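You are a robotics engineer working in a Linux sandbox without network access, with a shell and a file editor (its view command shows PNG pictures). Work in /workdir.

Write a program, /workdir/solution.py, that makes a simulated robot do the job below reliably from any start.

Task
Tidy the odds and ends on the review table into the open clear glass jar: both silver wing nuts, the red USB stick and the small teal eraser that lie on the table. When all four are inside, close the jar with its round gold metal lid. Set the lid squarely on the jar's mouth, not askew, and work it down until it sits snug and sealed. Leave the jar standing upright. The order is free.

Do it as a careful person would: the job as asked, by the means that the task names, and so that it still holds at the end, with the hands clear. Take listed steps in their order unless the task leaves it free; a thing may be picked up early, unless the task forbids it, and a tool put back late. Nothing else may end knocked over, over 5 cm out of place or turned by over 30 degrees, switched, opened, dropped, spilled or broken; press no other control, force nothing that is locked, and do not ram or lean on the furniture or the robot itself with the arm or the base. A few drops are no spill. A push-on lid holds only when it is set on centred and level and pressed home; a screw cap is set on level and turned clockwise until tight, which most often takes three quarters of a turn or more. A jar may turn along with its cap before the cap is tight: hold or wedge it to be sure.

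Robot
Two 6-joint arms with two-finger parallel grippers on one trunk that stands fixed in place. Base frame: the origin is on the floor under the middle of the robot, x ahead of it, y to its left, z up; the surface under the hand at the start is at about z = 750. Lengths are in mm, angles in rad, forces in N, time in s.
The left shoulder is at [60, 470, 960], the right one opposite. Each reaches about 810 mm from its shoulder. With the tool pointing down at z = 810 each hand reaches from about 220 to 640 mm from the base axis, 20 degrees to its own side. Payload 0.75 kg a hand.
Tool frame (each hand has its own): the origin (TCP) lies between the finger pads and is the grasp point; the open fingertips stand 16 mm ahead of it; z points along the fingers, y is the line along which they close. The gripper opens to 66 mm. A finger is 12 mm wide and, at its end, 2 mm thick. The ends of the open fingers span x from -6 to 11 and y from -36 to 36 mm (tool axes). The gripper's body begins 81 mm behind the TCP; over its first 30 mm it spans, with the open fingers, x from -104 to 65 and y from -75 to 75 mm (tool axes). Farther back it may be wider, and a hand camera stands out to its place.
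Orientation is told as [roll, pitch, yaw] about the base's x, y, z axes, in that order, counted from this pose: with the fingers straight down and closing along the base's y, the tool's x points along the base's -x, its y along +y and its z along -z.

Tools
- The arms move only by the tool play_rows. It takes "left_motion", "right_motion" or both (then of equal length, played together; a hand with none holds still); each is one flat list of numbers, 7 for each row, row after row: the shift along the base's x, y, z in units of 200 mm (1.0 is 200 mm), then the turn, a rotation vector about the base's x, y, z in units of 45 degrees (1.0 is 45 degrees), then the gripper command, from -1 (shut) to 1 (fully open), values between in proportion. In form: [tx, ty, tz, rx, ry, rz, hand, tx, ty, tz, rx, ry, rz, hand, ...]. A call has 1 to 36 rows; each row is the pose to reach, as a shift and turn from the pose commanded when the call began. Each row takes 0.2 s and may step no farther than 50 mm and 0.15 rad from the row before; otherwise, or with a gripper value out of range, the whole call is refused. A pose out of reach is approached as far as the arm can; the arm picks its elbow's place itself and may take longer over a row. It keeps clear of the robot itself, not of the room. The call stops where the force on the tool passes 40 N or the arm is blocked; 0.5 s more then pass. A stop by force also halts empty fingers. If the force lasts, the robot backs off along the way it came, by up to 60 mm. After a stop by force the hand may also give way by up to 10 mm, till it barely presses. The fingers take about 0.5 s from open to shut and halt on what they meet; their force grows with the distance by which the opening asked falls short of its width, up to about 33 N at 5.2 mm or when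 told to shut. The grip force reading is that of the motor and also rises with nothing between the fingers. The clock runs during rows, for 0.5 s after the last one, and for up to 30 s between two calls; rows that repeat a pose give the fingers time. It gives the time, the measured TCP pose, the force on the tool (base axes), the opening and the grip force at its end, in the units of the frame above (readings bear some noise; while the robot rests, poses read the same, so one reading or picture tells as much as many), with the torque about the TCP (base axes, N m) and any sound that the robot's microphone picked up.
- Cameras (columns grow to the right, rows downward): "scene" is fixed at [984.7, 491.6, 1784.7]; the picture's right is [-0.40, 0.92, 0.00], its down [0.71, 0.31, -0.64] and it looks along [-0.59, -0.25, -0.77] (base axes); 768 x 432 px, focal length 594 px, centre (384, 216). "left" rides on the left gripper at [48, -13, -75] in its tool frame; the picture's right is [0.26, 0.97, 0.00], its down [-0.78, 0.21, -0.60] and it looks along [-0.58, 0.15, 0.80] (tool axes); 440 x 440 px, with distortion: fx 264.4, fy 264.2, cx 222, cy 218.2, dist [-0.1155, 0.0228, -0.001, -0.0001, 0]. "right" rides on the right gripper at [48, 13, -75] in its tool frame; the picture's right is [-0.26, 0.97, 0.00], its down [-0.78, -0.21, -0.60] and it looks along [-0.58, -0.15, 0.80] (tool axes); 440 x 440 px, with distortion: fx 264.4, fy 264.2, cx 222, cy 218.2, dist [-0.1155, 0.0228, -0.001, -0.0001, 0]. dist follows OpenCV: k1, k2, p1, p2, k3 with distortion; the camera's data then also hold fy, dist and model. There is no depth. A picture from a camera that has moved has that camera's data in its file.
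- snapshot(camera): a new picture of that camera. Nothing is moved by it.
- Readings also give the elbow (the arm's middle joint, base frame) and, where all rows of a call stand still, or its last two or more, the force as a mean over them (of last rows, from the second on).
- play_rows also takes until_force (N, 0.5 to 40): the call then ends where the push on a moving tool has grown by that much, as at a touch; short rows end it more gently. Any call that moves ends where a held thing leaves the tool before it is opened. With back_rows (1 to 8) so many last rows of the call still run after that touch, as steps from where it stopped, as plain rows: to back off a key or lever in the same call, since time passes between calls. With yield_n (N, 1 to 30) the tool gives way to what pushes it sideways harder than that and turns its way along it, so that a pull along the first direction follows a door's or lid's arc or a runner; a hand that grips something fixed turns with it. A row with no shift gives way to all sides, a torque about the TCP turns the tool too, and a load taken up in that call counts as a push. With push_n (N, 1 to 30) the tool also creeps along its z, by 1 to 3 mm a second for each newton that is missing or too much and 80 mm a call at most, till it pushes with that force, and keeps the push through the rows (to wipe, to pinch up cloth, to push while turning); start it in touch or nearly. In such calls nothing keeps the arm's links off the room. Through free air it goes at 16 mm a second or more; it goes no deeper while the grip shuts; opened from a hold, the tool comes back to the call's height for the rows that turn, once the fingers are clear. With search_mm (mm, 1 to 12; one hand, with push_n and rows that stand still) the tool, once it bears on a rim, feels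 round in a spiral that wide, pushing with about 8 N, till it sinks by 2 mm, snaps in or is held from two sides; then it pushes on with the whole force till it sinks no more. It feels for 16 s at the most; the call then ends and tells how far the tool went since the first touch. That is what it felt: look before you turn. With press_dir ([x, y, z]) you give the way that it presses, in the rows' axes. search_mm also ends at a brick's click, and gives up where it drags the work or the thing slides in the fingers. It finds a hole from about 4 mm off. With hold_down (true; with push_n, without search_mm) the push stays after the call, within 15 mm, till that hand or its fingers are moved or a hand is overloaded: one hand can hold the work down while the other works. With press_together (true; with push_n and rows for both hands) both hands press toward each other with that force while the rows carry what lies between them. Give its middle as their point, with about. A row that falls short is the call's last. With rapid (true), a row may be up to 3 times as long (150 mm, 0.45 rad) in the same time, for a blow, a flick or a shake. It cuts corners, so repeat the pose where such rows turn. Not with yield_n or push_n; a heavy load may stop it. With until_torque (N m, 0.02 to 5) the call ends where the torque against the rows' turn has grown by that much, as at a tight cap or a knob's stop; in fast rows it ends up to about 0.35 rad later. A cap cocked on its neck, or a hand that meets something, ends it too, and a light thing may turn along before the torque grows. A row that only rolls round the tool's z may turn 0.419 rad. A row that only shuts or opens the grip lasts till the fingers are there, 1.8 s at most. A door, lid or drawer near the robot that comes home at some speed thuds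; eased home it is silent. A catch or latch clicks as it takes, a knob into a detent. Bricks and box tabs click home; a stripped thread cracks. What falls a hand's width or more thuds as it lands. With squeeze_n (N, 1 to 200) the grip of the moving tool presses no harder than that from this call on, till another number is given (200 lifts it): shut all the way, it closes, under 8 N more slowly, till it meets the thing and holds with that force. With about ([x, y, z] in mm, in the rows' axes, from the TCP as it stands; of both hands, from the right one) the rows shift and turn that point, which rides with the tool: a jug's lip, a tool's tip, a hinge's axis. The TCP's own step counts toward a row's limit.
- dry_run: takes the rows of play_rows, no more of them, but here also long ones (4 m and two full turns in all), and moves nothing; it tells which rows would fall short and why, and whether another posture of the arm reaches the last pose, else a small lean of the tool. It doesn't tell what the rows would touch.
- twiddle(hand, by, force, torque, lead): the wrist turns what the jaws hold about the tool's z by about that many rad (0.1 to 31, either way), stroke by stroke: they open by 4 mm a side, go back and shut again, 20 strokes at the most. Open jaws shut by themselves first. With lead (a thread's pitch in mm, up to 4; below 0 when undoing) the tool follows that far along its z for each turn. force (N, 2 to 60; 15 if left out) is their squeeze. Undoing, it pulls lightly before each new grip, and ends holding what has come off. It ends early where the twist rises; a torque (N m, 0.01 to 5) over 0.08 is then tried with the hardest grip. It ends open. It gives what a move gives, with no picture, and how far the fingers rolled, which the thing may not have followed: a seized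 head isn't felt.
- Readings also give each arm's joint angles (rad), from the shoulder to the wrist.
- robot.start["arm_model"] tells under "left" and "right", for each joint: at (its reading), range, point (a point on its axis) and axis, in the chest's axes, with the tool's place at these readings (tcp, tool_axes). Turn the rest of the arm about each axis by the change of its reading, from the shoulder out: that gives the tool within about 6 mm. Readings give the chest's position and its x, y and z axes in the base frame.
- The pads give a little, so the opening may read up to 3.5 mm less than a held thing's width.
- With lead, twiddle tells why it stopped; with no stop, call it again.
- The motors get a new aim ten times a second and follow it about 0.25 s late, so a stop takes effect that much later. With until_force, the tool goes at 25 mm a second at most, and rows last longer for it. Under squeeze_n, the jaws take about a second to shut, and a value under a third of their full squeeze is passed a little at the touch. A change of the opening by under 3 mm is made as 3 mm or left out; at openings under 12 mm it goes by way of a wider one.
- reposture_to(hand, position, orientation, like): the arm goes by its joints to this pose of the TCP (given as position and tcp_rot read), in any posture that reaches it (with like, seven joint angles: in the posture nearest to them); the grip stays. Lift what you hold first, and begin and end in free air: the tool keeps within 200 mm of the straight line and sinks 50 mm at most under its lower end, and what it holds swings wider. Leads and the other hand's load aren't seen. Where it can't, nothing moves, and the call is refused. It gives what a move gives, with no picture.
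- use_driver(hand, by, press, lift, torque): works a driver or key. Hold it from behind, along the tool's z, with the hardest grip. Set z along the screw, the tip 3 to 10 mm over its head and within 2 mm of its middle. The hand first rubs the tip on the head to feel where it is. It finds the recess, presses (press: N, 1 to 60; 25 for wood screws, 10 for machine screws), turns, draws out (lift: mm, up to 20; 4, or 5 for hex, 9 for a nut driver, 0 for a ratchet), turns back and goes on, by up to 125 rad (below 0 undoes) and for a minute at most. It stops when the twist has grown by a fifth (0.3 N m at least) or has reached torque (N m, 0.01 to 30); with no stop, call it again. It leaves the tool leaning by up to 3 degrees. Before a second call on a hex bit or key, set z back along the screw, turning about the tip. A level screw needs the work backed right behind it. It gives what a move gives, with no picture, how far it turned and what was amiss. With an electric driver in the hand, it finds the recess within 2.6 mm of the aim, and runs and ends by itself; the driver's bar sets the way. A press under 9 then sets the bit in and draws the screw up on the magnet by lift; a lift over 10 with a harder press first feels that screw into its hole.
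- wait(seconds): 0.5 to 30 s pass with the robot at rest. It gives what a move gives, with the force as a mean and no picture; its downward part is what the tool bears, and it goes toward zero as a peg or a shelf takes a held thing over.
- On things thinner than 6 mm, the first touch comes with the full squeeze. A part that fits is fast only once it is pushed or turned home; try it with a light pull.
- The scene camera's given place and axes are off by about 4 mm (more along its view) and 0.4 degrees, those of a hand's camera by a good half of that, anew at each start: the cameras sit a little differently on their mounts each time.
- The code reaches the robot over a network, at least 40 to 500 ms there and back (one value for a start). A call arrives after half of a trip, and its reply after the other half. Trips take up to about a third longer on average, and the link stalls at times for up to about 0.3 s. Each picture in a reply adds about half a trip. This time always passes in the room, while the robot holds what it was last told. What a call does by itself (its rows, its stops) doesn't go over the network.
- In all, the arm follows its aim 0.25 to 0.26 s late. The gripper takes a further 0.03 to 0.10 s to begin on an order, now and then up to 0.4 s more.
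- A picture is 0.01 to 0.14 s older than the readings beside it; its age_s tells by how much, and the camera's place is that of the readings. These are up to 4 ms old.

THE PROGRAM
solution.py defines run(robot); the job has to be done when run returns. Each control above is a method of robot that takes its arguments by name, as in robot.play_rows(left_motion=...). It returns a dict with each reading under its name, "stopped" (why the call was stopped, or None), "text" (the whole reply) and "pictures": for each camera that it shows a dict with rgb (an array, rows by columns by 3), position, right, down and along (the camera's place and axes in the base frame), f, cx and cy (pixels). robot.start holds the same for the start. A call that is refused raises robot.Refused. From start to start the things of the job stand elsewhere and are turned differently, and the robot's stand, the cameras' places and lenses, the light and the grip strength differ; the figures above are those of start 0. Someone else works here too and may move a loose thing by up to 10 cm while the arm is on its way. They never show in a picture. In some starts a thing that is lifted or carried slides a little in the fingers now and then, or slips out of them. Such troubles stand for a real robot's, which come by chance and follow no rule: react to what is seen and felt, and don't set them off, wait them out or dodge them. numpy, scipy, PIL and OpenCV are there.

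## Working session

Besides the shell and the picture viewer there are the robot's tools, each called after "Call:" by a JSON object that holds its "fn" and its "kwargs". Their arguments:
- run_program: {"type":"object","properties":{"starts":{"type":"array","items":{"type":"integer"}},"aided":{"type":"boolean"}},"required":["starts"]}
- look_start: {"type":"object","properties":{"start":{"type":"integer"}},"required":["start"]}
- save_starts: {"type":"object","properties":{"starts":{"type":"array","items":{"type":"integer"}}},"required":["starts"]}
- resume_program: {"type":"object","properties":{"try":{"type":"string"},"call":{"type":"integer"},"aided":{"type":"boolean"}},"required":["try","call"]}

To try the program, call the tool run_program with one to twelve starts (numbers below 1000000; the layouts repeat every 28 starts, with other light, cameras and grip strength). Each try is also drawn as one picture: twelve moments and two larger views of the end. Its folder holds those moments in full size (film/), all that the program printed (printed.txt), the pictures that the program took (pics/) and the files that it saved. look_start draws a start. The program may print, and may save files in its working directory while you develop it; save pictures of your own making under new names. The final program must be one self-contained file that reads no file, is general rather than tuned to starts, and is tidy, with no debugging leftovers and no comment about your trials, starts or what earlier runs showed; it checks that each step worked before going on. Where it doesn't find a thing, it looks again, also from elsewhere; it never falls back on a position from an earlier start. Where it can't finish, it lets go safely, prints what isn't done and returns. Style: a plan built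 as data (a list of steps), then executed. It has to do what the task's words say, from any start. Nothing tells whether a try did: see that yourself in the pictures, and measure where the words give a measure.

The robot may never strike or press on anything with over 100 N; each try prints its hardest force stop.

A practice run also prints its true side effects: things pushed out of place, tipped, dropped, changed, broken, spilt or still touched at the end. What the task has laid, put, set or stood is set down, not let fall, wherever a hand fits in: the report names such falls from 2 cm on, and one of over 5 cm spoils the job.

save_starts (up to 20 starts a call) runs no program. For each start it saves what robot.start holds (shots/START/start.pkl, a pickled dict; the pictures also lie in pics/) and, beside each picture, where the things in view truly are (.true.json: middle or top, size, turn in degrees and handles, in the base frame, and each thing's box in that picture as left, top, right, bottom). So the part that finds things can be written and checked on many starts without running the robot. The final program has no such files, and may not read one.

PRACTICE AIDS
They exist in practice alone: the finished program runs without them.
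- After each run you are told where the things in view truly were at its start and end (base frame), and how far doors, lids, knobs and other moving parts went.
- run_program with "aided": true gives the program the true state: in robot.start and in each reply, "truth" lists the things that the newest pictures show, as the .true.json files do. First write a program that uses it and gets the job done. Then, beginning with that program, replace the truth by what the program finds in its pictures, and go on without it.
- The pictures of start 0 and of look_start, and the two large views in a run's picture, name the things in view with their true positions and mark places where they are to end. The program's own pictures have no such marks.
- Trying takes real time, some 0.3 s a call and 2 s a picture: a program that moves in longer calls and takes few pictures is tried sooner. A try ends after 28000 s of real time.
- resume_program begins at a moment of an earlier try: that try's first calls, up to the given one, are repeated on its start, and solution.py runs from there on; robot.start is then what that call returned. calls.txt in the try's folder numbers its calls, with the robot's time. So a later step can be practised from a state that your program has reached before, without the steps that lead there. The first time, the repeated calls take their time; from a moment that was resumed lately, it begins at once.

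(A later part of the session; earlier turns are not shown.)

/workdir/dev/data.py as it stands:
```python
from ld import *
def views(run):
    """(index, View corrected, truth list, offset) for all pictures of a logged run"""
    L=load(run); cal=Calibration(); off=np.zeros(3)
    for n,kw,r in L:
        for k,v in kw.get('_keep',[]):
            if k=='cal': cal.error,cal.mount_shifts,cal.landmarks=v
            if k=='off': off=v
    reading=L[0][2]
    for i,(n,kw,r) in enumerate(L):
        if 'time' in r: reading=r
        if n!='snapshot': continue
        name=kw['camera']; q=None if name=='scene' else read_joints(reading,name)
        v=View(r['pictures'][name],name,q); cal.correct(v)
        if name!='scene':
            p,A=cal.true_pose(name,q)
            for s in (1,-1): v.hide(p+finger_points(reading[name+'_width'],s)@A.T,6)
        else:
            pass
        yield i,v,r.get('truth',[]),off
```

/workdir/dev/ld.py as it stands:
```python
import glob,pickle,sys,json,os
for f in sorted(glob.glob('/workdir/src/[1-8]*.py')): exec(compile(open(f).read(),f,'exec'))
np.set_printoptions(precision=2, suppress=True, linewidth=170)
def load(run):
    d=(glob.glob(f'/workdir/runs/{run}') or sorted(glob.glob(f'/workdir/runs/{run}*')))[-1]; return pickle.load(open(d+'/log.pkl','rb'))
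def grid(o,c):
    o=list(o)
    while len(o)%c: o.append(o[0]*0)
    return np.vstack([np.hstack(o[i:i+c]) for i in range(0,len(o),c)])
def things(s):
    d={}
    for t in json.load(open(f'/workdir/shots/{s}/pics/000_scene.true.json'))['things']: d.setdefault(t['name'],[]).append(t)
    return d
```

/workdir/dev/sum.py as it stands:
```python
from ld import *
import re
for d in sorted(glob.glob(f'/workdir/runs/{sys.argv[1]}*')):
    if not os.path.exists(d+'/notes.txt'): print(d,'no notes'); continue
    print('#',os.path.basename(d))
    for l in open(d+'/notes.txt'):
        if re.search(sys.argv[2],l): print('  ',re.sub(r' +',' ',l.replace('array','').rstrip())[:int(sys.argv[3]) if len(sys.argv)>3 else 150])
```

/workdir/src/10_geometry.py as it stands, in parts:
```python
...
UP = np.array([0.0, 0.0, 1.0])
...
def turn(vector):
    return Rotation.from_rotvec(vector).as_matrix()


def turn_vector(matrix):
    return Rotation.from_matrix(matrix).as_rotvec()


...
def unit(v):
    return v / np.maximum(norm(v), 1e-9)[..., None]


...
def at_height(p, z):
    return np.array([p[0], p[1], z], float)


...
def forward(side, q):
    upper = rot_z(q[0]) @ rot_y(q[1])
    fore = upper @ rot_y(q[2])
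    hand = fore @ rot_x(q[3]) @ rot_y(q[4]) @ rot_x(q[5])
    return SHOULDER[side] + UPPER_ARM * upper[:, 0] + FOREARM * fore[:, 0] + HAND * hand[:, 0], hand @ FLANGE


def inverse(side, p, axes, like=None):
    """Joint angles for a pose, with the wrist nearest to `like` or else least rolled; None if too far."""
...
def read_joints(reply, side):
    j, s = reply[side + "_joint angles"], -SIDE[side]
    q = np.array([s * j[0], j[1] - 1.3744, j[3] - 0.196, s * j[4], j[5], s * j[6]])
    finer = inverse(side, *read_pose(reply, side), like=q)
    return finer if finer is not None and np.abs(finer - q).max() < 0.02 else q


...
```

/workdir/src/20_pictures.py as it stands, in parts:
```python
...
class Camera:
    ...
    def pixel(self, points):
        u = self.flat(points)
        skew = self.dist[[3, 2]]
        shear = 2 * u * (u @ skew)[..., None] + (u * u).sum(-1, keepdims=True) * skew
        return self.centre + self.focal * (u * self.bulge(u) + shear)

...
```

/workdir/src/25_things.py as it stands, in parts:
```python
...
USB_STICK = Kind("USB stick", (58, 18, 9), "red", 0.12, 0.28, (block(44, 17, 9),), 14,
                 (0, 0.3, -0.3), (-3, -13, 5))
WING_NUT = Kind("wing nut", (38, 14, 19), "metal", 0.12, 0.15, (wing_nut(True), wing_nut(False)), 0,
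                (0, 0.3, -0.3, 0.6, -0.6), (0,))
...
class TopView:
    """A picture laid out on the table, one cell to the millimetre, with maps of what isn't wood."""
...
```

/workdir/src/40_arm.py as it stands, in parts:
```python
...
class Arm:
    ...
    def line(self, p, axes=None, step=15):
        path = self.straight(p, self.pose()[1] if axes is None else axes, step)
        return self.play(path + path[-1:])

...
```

```bash
cd /workdir/dev; python3 sum.py 013 'lid|hold|push|free|nudge' 130 | grep -v ==; echo; python3 sum.py 013_start45 'near wing|grip|!!' 200 | tail -12 | head -11;  python3 sum.py 013_start47 'near [eU]|grip|!!|scene [eU]' 170 | head -24
```

```text
# 013_start45
   [144] lid right [ 1. 0.3 -0. ] [-0.3 0.3 0. ] 0.98 0.7 1.0
   [147] lid grip [-0.2 -0.6 -1.5] 24.9
   [149] lid right [1. 0.9 1.6] [ 2.4 -3.4 -0.2] 0.88 0.38 0.81
   [149] hold [ 2.9 -4.7 49.4] [ 0.7 97.7 -21.4]
   [154] lid right [0.8 1.2 0.7] [-7.9 4.4 0.1] 0.74 0.38 0.83
   [154] hold [ 2.7 -5.3 49.4] [ 0.4 97.7 -21.2]
   [158] lid down [1.3 0.5 3.6] 24.9
   [166] lid left [ 0.4 -0.7 -2.1] [-0.5 -0.2 0. ] 0.99 0.73 1.0
   [169] free [ 1.3 -3.6 5.7] [-0.7 0.5 2.7]
   [170] push 3 [-7.1 11.2 0.1] [-1.1 1.2 1.6]
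   [171] push 6 [ 9.9 -13.8 21.3] [-4.2 6.4 2.1] snap
   [174] lid left [ 0.7 -0.3 -3.5] [-0.4 -0.2 0. ] 0.96 0.71 1.0
# 013_start46
   [134] lid right [-1.1 -0.2 0.4] [0.1 0.6 0. ] 0.98 0.67 1.0
   [137] lid grip [2.2 1.3 0.5] 16.7
   [139] !! the fingers have missed the lid
   [147] lid right [6.1 3.9 0.5] [0.1 0.6 0. ] 0.98 0.67 1.0
   [149] lid right [ 0.2 -0.3 0.5] [0. 0.5 0. ] 0.95 0.69 1.0
   [152] lid grip [ 0.9 1.6 -1.2] 25.1
   [154] lid right [0.9 1.7 1.4] [ 1.2 -2.4 -0. ] 0.91 0.45 0.82
   [154] hold [ 2.4 -5.6 47.7] [ -0.1 98.2 -18.9]
   [157] lid right [1.1 1.8 0.6] [-6.3 6.1 0. ] 0.91 0.47 0.83
   [157] hold [ 2. -5.9 47.9] [ -0.2 98.2 -19. ]
   [159] lid down [-0.6 -0. 1. ] 25.1
   [166] lid right [ 0.6 -0.2 -1.2] [ 0.7 -0.5 0. ] 0.98 0.75 1.0
   [169] free [7.4 7.6 9.4] [ 0.3 -0.4 2.9]
   [170] push 3 [3.4 4.9 5.5] [ 0.2 -0.4 2.2]
   [171] push 6 [2.4 1.8 6.3] [0.9 0.9 2.9]
   [172] push 9 [-8.2 -9.1 5.7] [1.1 1.2 3. ]
   [173] push 12 [-1.4 0.3 14.3] [-0.4 -0.6 1.9] snap
   [176] lid right [ 0.9 0.5 -2.2] [ 0.5 -0.3 0. ] 0.97 0.75 1.0
# 013_start47
   [157] lid right [ 0.6 -0.8 0.2] [-0.1 0.1 0. ] 0.98 0.69 1.0
   [160] lid grip [-0.4 0.3 -0.8] 24.7
   [162] lid right [-4.3 -3.1 1.6] [-0.1 -0.2 -0. ] 0.84 0.5 0.81
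   [162] hold [ 2.3 -6.6 42.5] [ 0.6 98.9 -14.5]
   [165] lid right [ 0.3 0.2 -1.2] [-9.2 5.6 -0. ] 0.96 0.47 0.82
   [165] hold [ 2.1 -8.4 48.6] [ 0. 99.4 -11.3]
   [169] lid right [-0.2 0.1 -0.9] [-7.8 5. -0. ] 0.93 0.47 0.82
   [169] hold [ 2.4 -8.2 48.2] [ -0.1 99.4 -11.1]
   [174] lid down [-1.2 0.8 -0.1] 24.3
   [182] lid left [ 0.8 2.4 -1.8] [-0.7 -0.3 0. ] 0.99 0.66 1.0
   [187] free [ 2.4 -2.4 6.6] [-1.3 0.5 6.5]
   [188] push 3 [ 0.7 -2. 3.3] [-2.2 1.2 2.1]
   [189] push 6 [ 0.9 -1. 6.1] [-2.4 0.8 1.4] snap
   [192] lid left [ 0.6 0.5 -3.2] [-0.8 -0.3 0. ] 0.96 0.69 1.0
# 013_start48
   [122] lid right [ 0.3 -0.3 0.4] [0.2 0.2 0. ] 0.98 0.69 1.0
   [125] lid grip [ 0. 1. -2.] 25.0
   [127] lid right [2.8 1.9 2.2] [ 3.9 -6.2 -0.3] 0.92 0.4 0.82
   [127] hold [ 1.3 -3.4 50.1] [ 0.9 96.4 -26.6]
   [133] lid right [2.8 1.6 1.5] [-5.1 7.6 -0.3] 0.98 0.47 0.82
   [133] hold [ 1.3 -3.4 49.4] [ 1.1 96.5 -26.4]
   [138] lid down [-0.1 0.4 2. ] 25.0
   [145] lid right [ 2.8 1.8 -2.2] [ 0.9 -0.8 0. ] 0.98 0.76 1.0
   [152] free [-0.7 -1.4 5.8] [-1.6 -0.5 3.2]
   [153] push 3 [15.9 15.6 10.3] [-1.1 0.4 2.6]
   [154] push 6 [-12.7 -12. -7.9] [ 8.4 10.1 13.1]
   [158] lid right [ 0.2 -0.1 -3.3] [ 0.6 -0.3 0. ] 0.99 0.77 1.0

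   [86] grip left True [-0.4 0.9 -0.2] 11.4
   [99] near wing nut [472. 78.5] [(([472.2, 78.3]), 306, 0.89, 0.24, 0.13, 1, 1), (([606.3, 190.1]), 267, 0.71, 0.38, 0.5, 0, 0)]
   [102] near wing nut [472.2 78.3] []
   [102] !! the wing nut is no longer where it was
   [106] near wing nut [485.9 -0.9] [(([485.3, -2.8]), 141, 0.83, 0.22, 0.18, 1, 1)]
   [109] near wing nut [485.3 -2.8] [(([484.6, -1.2]), 141, 0.87, 0.32, 0.21, 0, 1)]
   [115] grip right True [0.7 0.7 0.8] 1.8
   [117] !! the fingers have missed the wing nut
   [121] near wing nut [494.8 -0.9] [(([493.1, -1.9]), 318, 0.84, 0.25, 0.17, 1, 1), (([630.7, 46.3]), 96, 0.68, 0.24, 1.07, 1, 0)]
   [124] near wing nut [493.1 -1.9] [(([492.3, 0.2]), 138, 0.86, 0.35, 0.25, 0, 1), (([629.3, 40.9]), 246, 0.65, 0.19, 0.5, 0, 1), (([629.3, 90.6]), 300, 0.64, 0.18, 0.5, 0, 0)]
   [130] grip left True [-1.6 -0.7 -0.8] 11.4
# 013_start47
   [33] scene eraser [(([ 476.8, -354.9]), 0.79, 0.97)]
   [35] near eraser [ 476.8 -354.9] [(([ 478. , -351.4]), 51, 0.94, 0.56, 0.08, 1, 1)]
   [38] near eraser [ 478. -351.4] [(([ 478.1, -351. ]), 51, 0.93, 0.62, 0.1, 1, 1)]
   [43] grip right True [-0.6 0.5 -0.5] 0.0
   [45] !! the fingers have missed the eraser
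   [47] scene eraser [(([ 514.5, -399.6]), 0.79, 0.96), (([281.9, 71.9]), 0.59, 0.41)]
   [49] near eraser [ 514.5 -399.6] [(([ 516. , -396.6]), 54, 0.94, 0.6, 0.1, 1, 1)]
   [52] near eraser [ 516. -396.6] [(([ 516.7, -395.8]), 414, 0.92, 0.63, 0.14, 1, 1)]
   [57] grip right True [ 0.4 0.6 -0.5] 20.7
   [68] scene USB stick [(([475.7, 192.9]), 0.85, 1.06), (([348.7, 23.2]), 0.5, 0.43)]
   [70] near USB stick [475.7 192.9] [(([480.8, 191.4]), 0, 0.83, 0.56, 0.13, 1, 1)]
   [73] near USB stick [480.8 191.4] [(([473.7, 191.7]), -3, 0.82, 0.29, 0.16, 1, 1)]
   [76] near USB stick [473.7 191.7] []
   [76] !! the USB stick is no longer where it was
   [78] scene USB stick [(([475.7, 192.9]), 0.85, 1.06), (([348.7, 23.2]), 0.54, 0.47)]
   [80] near USB stick [475.7 192.9] [(([480.7, 191.3]), 0, 0.84, 0.57, 0.14, 1, 1)]
   [83] near USB stick [480.7 191.3] [(([473.6, 191.7]), -3, 0.82, 0.3, 0.15, 1, 1)]
   [86] near USB stick [473.6 191.7] []
   [86] !! the USB stick is no longer where it was
   [88] scene USB stick [(([475.7, 192.9]), 0.85, 1.06), (([347.8, 23.2]), 0.5, 0.44)]
   [90] near USB stick [475.7 192.9] [(([480.7, 191.4]), 0, 0.84, 0.57, 0.15, 1, 1)]
   [93] near USB stick [480.7 191.4] [(([481.4, 192.1]), 0, 0.83, 0.6, 0.16, 1, 1)]
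   [98] grip left True [-1.2 -0.4 -1.2] 16.7
```

```bash
cd /workdir/dev; cat > t35.py <<'E'
from data import *
o=[]
for run,idx,k in (('013_start47',(70,73,76,93),USB_STICK),('013_start45',(109,),WING_NUT)):
    for i,v,T,off in views(run):
        if i in idx:
            c=np.array([t for t in T if t['name']==k.name.lower() and t['foot_top_z'][0]<751][0]['centre']); print(run,i,c,[t['yaw'] for t in T if t['name']==k.name.lower()])
            tv=TopView(v,c-60,c+60); o+=[np.vstack([cv2.resize(v.rgb[...,::-1],(212,212)),(tv.rgb*tv.free[...,None])[:212,:212,::-1],cv2.cvtColor(np.clip(tv.maps[k.colour]*400,0,255).astype(np.uint8),cv2.COLOR_GRAY2BGR)[:212,:212]])]
cv2.imwrite('/workdir/pics/a.png',np.hstack(o))
L=load('013_start45')
for i in range(109,122):
    n,kw,r=L[i]
    if n=='snapshot': print(i,[(t['centre'],t['yaw'],t['tilt']) for t in r['truth'] if t['name']=='wing nut'])
    else: print(i,r['right_position'],r['right_tcp_rot'],r['right_width'],r['right_force'])
E
python3 t35.py; python3 sum.py 013_start4[57] misfit 250
```

```text
013_start47 70 [470. 192. 754.] [-1.0]
013_start47 73 [470. 192. 754.] [-1.0]
013_start47 76 [470. 192. 754.] [-1.0]
013_start47 93 [470. 192. 754.] [-1.0]
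013_start45 109 [484.   0. 760.] [-41.0, 141.0]
109 [([484.0, 0.0, 760.0], -41.0, 0), ([371.0, 99.0, 760.0], 141.0, 114)]
110 [450.0, -7.1, 817.8] [0.375, -0.342, -0.827] 33.9 [11.9, 18.0, -6.5]
111 [463.9, -2.8, 801.2] [0.396, -0.333, -0.829] 33.9 [-13.9, -19.1, 5.0]
112 [466.4, -4.8, 796.4] [0.389, -0.333, -0.827] 33.9 [-13.6, -21.5, 4.0]
113 [466.5, -4.7, 796.5] [0.391, -0.333, -0.827] 33.9 [-11.3, -18.1, 3.2]
114 [476.4, -3.0, 775.0] [0.388, -0.335, -0.835] 33.9 [-15.6, -20.4, 5.6]
115 [477.5, -1.8, 776.5] [0.391, -0.335, -0.836] 1.8 [-15.2, -21.2, 5.1]
116 [477.5, -1.8, 776.5] [0.393, -0.333, -0.839] 33.6 [0.8, 1.7, 0.9]
117 [452.6, -4.9, 822.0] [0.384, -0.342, -0.833] 33.6 [14.1, 20.7, -7.2]
118 [280.6, -464.7, 1018.6] [0.018, 0.042, -0.026] 33.6 [12.9, 1.2, 2.6]
119 [([492.0, 1.0, 760.0], -43.0, 0), ([371.0, 99.0, 760.0], 141.0, 114)]
120 [465.1, -31.2, 865.0] [-0.007, -0.253, 0.818] 65.7 [-0.9, 0.1, 5.9]
121 [([492.0, 1.0, 760.0], -43.0, 0), ([371.0, 99.0, 760.0], 141.0, 114)]
# 013_start45
   [30] misfit [1.4 5.9 0.7 1.6 0.9 7.2 0.8 1. 0.5 1. 1.5 5.8 1. 0.9 0.3 2.3 0.7 1.5 0.3 1.6 1.1 1.6 0.5 0.7] [355.2 81.4 750. ] [ 471.8 -121.4 750. ]
# 013_start47
   [30] misfit [1.5 0.6 1. 0.8 0.6 1.9 0.8 0.6 0.5 0.7 1.5 8.5 1.2 0.5 0.6 0.8 0.6 0.7 0.2 0.8 0.6 0.9 0.6 1.1] [393.8 86.7 750. ] [ 526. -120.5 750. ]
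```

View /workdir/pics/a.png

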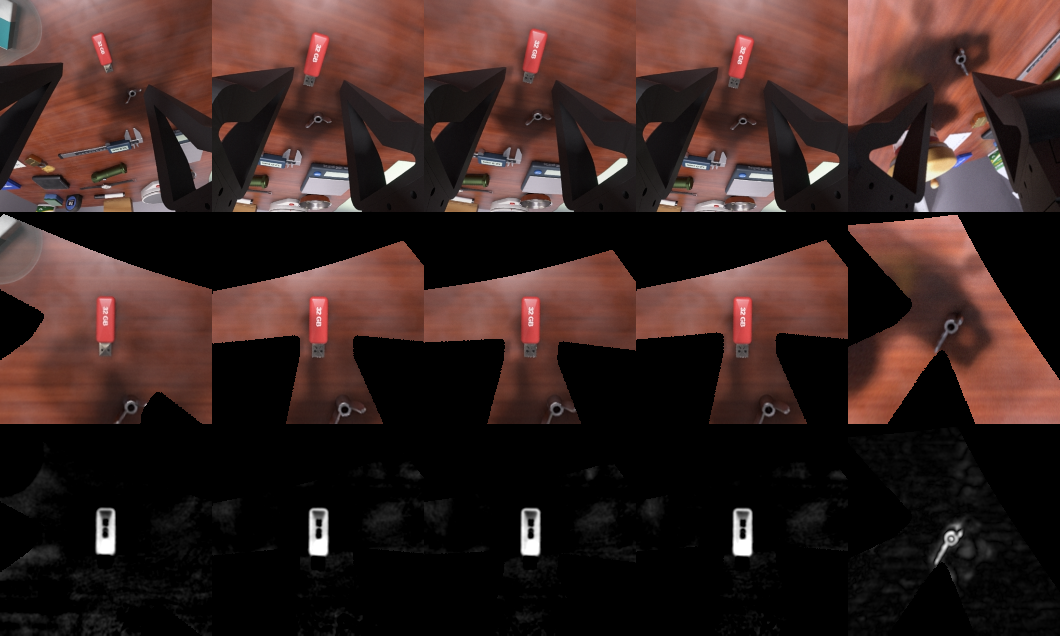

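```bash
cd /workdir/dev; cat > t36.py <<'E'
from ld import *
def jac(side,q):
    p,A=forward(side,q); J=[]
    for e in np.eye(6):
        p2,A2=forward(side,q+1e-5*e); J.append(np.r_[(p2-p)/1e-5/1000,turn_vector(A2@A.T)/1e-5])
    return np.array(J).T
for run in ('013_start45','013_start46','013_start47','013_start48'):
    L=load(run); idx=[int(l.split(']')[0][1:]) for l in open(f'../runs/{run}/notes.txt') if ' push ' in l]
    for i in idx:
        kw,r0,r1=L[i][1],L[i-1][2],L[i][2]; side=[k for k in kw if k.endswith('motion')][0][:-7]
        row=np.array(kw[side+'_motion'][-7:]); q0,q1=read_joints(r0,side),read_joints(r1,side); p,A=forward(side,q0)
        qc=inverse(side,p+row[:3]*200,turn(row[3:6]*np.pi/4)@A,like=q0)
        tau=lambda r,q:-jac(side,q).T@np.r_[r[side+'_force'],r[side+'_wrist_torque']]
        print(run[-2:],'cmd',np.degrees(qc-q0),'dq',np.degrees(q1-q0),'dtau',tau(r1,q1)-tau(r0,q0), r1['stopped'])
    print(np.degrees(q0))
E
python3 t36.py
```

```text
45 cmd [ 0.    0.54  0.28 -0.    0.03  0.  ] dq [ 0.01  0.01  0.2  -0.01 -0.1   0.01] dtau [-0.66 -0.4  -3.54  0.1  -1.99  0.11] None
45 cmd [0.19 1.38 1.83 0.23 1.93 0.01] dq [ 0.07 -0.4   0.51  0.02  1.09  0.28] dtau [ 0.83 12.37 15.43 -0.07  5.98  0.03] None
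[-53.42 -50.38  73.89   2.8   62.75  -4.28]
46 cmd [ 0.    0.62  0.36  0.01  0.04 -0.  ] dq [ 0.01 -0.12  0.39 -0.01 -0.44  0.05] dtau [-0.47  3.69  3.39 -0.24  1.39 -0.03] None
46 cmd [ 0.18 -0.04 -0.43  0.19 -0.8   0.01] dq [-0.   -0.   -0.1   0.11 -0.3  -0.  ] dtau [ 0.71  0.05 -0.67  0.43 -0.72  0.12] None
46 cmd [-0.1   0.47  0.11 -0.11 -0.37 -0.  ] dq [ 0.01 -0.06  0.11  0.   -0.22 -0.  ] dtau [-0.13 -1.59 -4.16 -0.03 -3.04 -0.06] None
46 cmd [-0.06  1.52  1.93 -0.04  1.7  -0.02] dq [-0.03 -0.14  0.43  0.03  0.17 -0.14] dtau [-0.81  7.12  7.06 -0.31  3.81  0.04] None
[ 46.09 -35.81  47.75   2.74  67.15  -0.2 ]
47 cmd [-0.    0.56  0.3   0.    0.03 -0.  ] dq [-0.04  0.28  0.38  0.04 -0.38 -0.11] dtau [ 0.42  1.86  1.62  0.04  0.48 -0.04] None
47 cmd [-0.14  0.45  0.09 -0.17 -0.25 -0.  ] dq [ 0.   -0.01  0.19 -0.14 -0.34  0.  ] dtau [-0.45  1.35  0.64 -0.24 -0.08  0.04] None
[-48.86 -48.    69.4   -0.04  64.98   5.12]
48 cmd [ 0.    0.65  0.41 -0.    0.08 -0.  ] dq [ 0.01 -0.21  0.62  0.07 -1.    0.05] dtau [0.43 8.15 9.1  0.22 4.88 0.07] None
48 cmd [-0.18 -1.31 -2.55 -0.18 -3.    0.  ] dq [-0.02  0.07 -1.32 -0.02 -2.49  0.22] dtau [ -0.95 -14.18 -15.93  -0.35  -8.56  -0.11] None
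[ 45.7  -32.15  42.42   2.1   64.7    2.52]
```

```bash
cd /workdir/dev; cat > t37.py <<'E'
from data import *
o=[]
for run,idx,c in (('013_start46',(134,),(520,-170)),('013_start46',(154,),(524,-168)),('013_start48',(127,),(470,-170))):
    L=load(run); lm=[v for n,kw,r in L for k,v in kw.get('_keep',[]) if k=='cal'][-1][2]; T0={t['name']:t for t in L[0][2]['truth']}
    off=at_height(lm[1]-T0['lid']['centre'],0)
    for i,v,T,_ in views(run):
        if i in idx:
            c=np.array([*c,0])+off; d=unit(at_height(c-v.place,0)); s=np.cross(d,UP)
            u,z=np.meshgrid(np.arange(-55,55,.25),np.arange(850,745,-.25)); P=c+u[...,None]*s+z[...,None]*UP
            m=v.pixel(P).astype(np.float32); im=cv2.remap(v.rgb,m[...,0],m[...,1],cv2.INTER_CUBIC)[...,::-1].copy()
            for zz in (812,805,798,784): cv2.line(im,(0,int((850-zz)*4)),(440,int((850-zz)*4)),(0,255,0),1); cv2.putText(im,str(zz),(2,int((850-zz)*4)),0,.4,(0,255,255))
            for uu in (-30,-20,20,30): cv2.line(im,(int((uu+55)*4),120),(int((uu+55)*4),280),(255,255,0),1)
            o.append(im); print(v.place-c)
cv2.imwrite('/workdir/pics/a.png',np.hstack(o))
L=load('013_start46')
for i in range(133,140):
    r=L[i][2]
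    if 'time' in r: print(i,r['right_position'],r['right_tcp_rot'],r['right_width'],r['right_force'])
E
python3 t37.py
```

```text
[-160.17  -49.75  854.63]
[-119.34  -22.46  904.81]
[-121.27  -32.52  907.05]
133 [453.4, -235.9, 833.3] [1.447, 0.01, -1.051] 65.8 [-4.4, -2.3, 10.9]
135 [474.3, -223.5, 826.7] [1.441, 0.005, -1.052] 34.9 [-6.2, -5.5, 8.2]
136 [491.2, -212.2, 824.5] [1.433, 0.014, -1.054] 34.9 [-6.7, -4.9, 8.2]
137 [493.2, -210.9, 827.9] [1.445, 0.014, -1.056] 16.7 [-4.8, -4.0, 7.7]
138 [492.9, -211.1, 825.4] [1.438, 0.014, -1.056] 36.5 [-4.0, -2.5, 7.1]
139 [459.2, -233.6, 830.2] [1.436, 0.009, -1.054] 36.5 [7.4, 4.8, -14.0]
```

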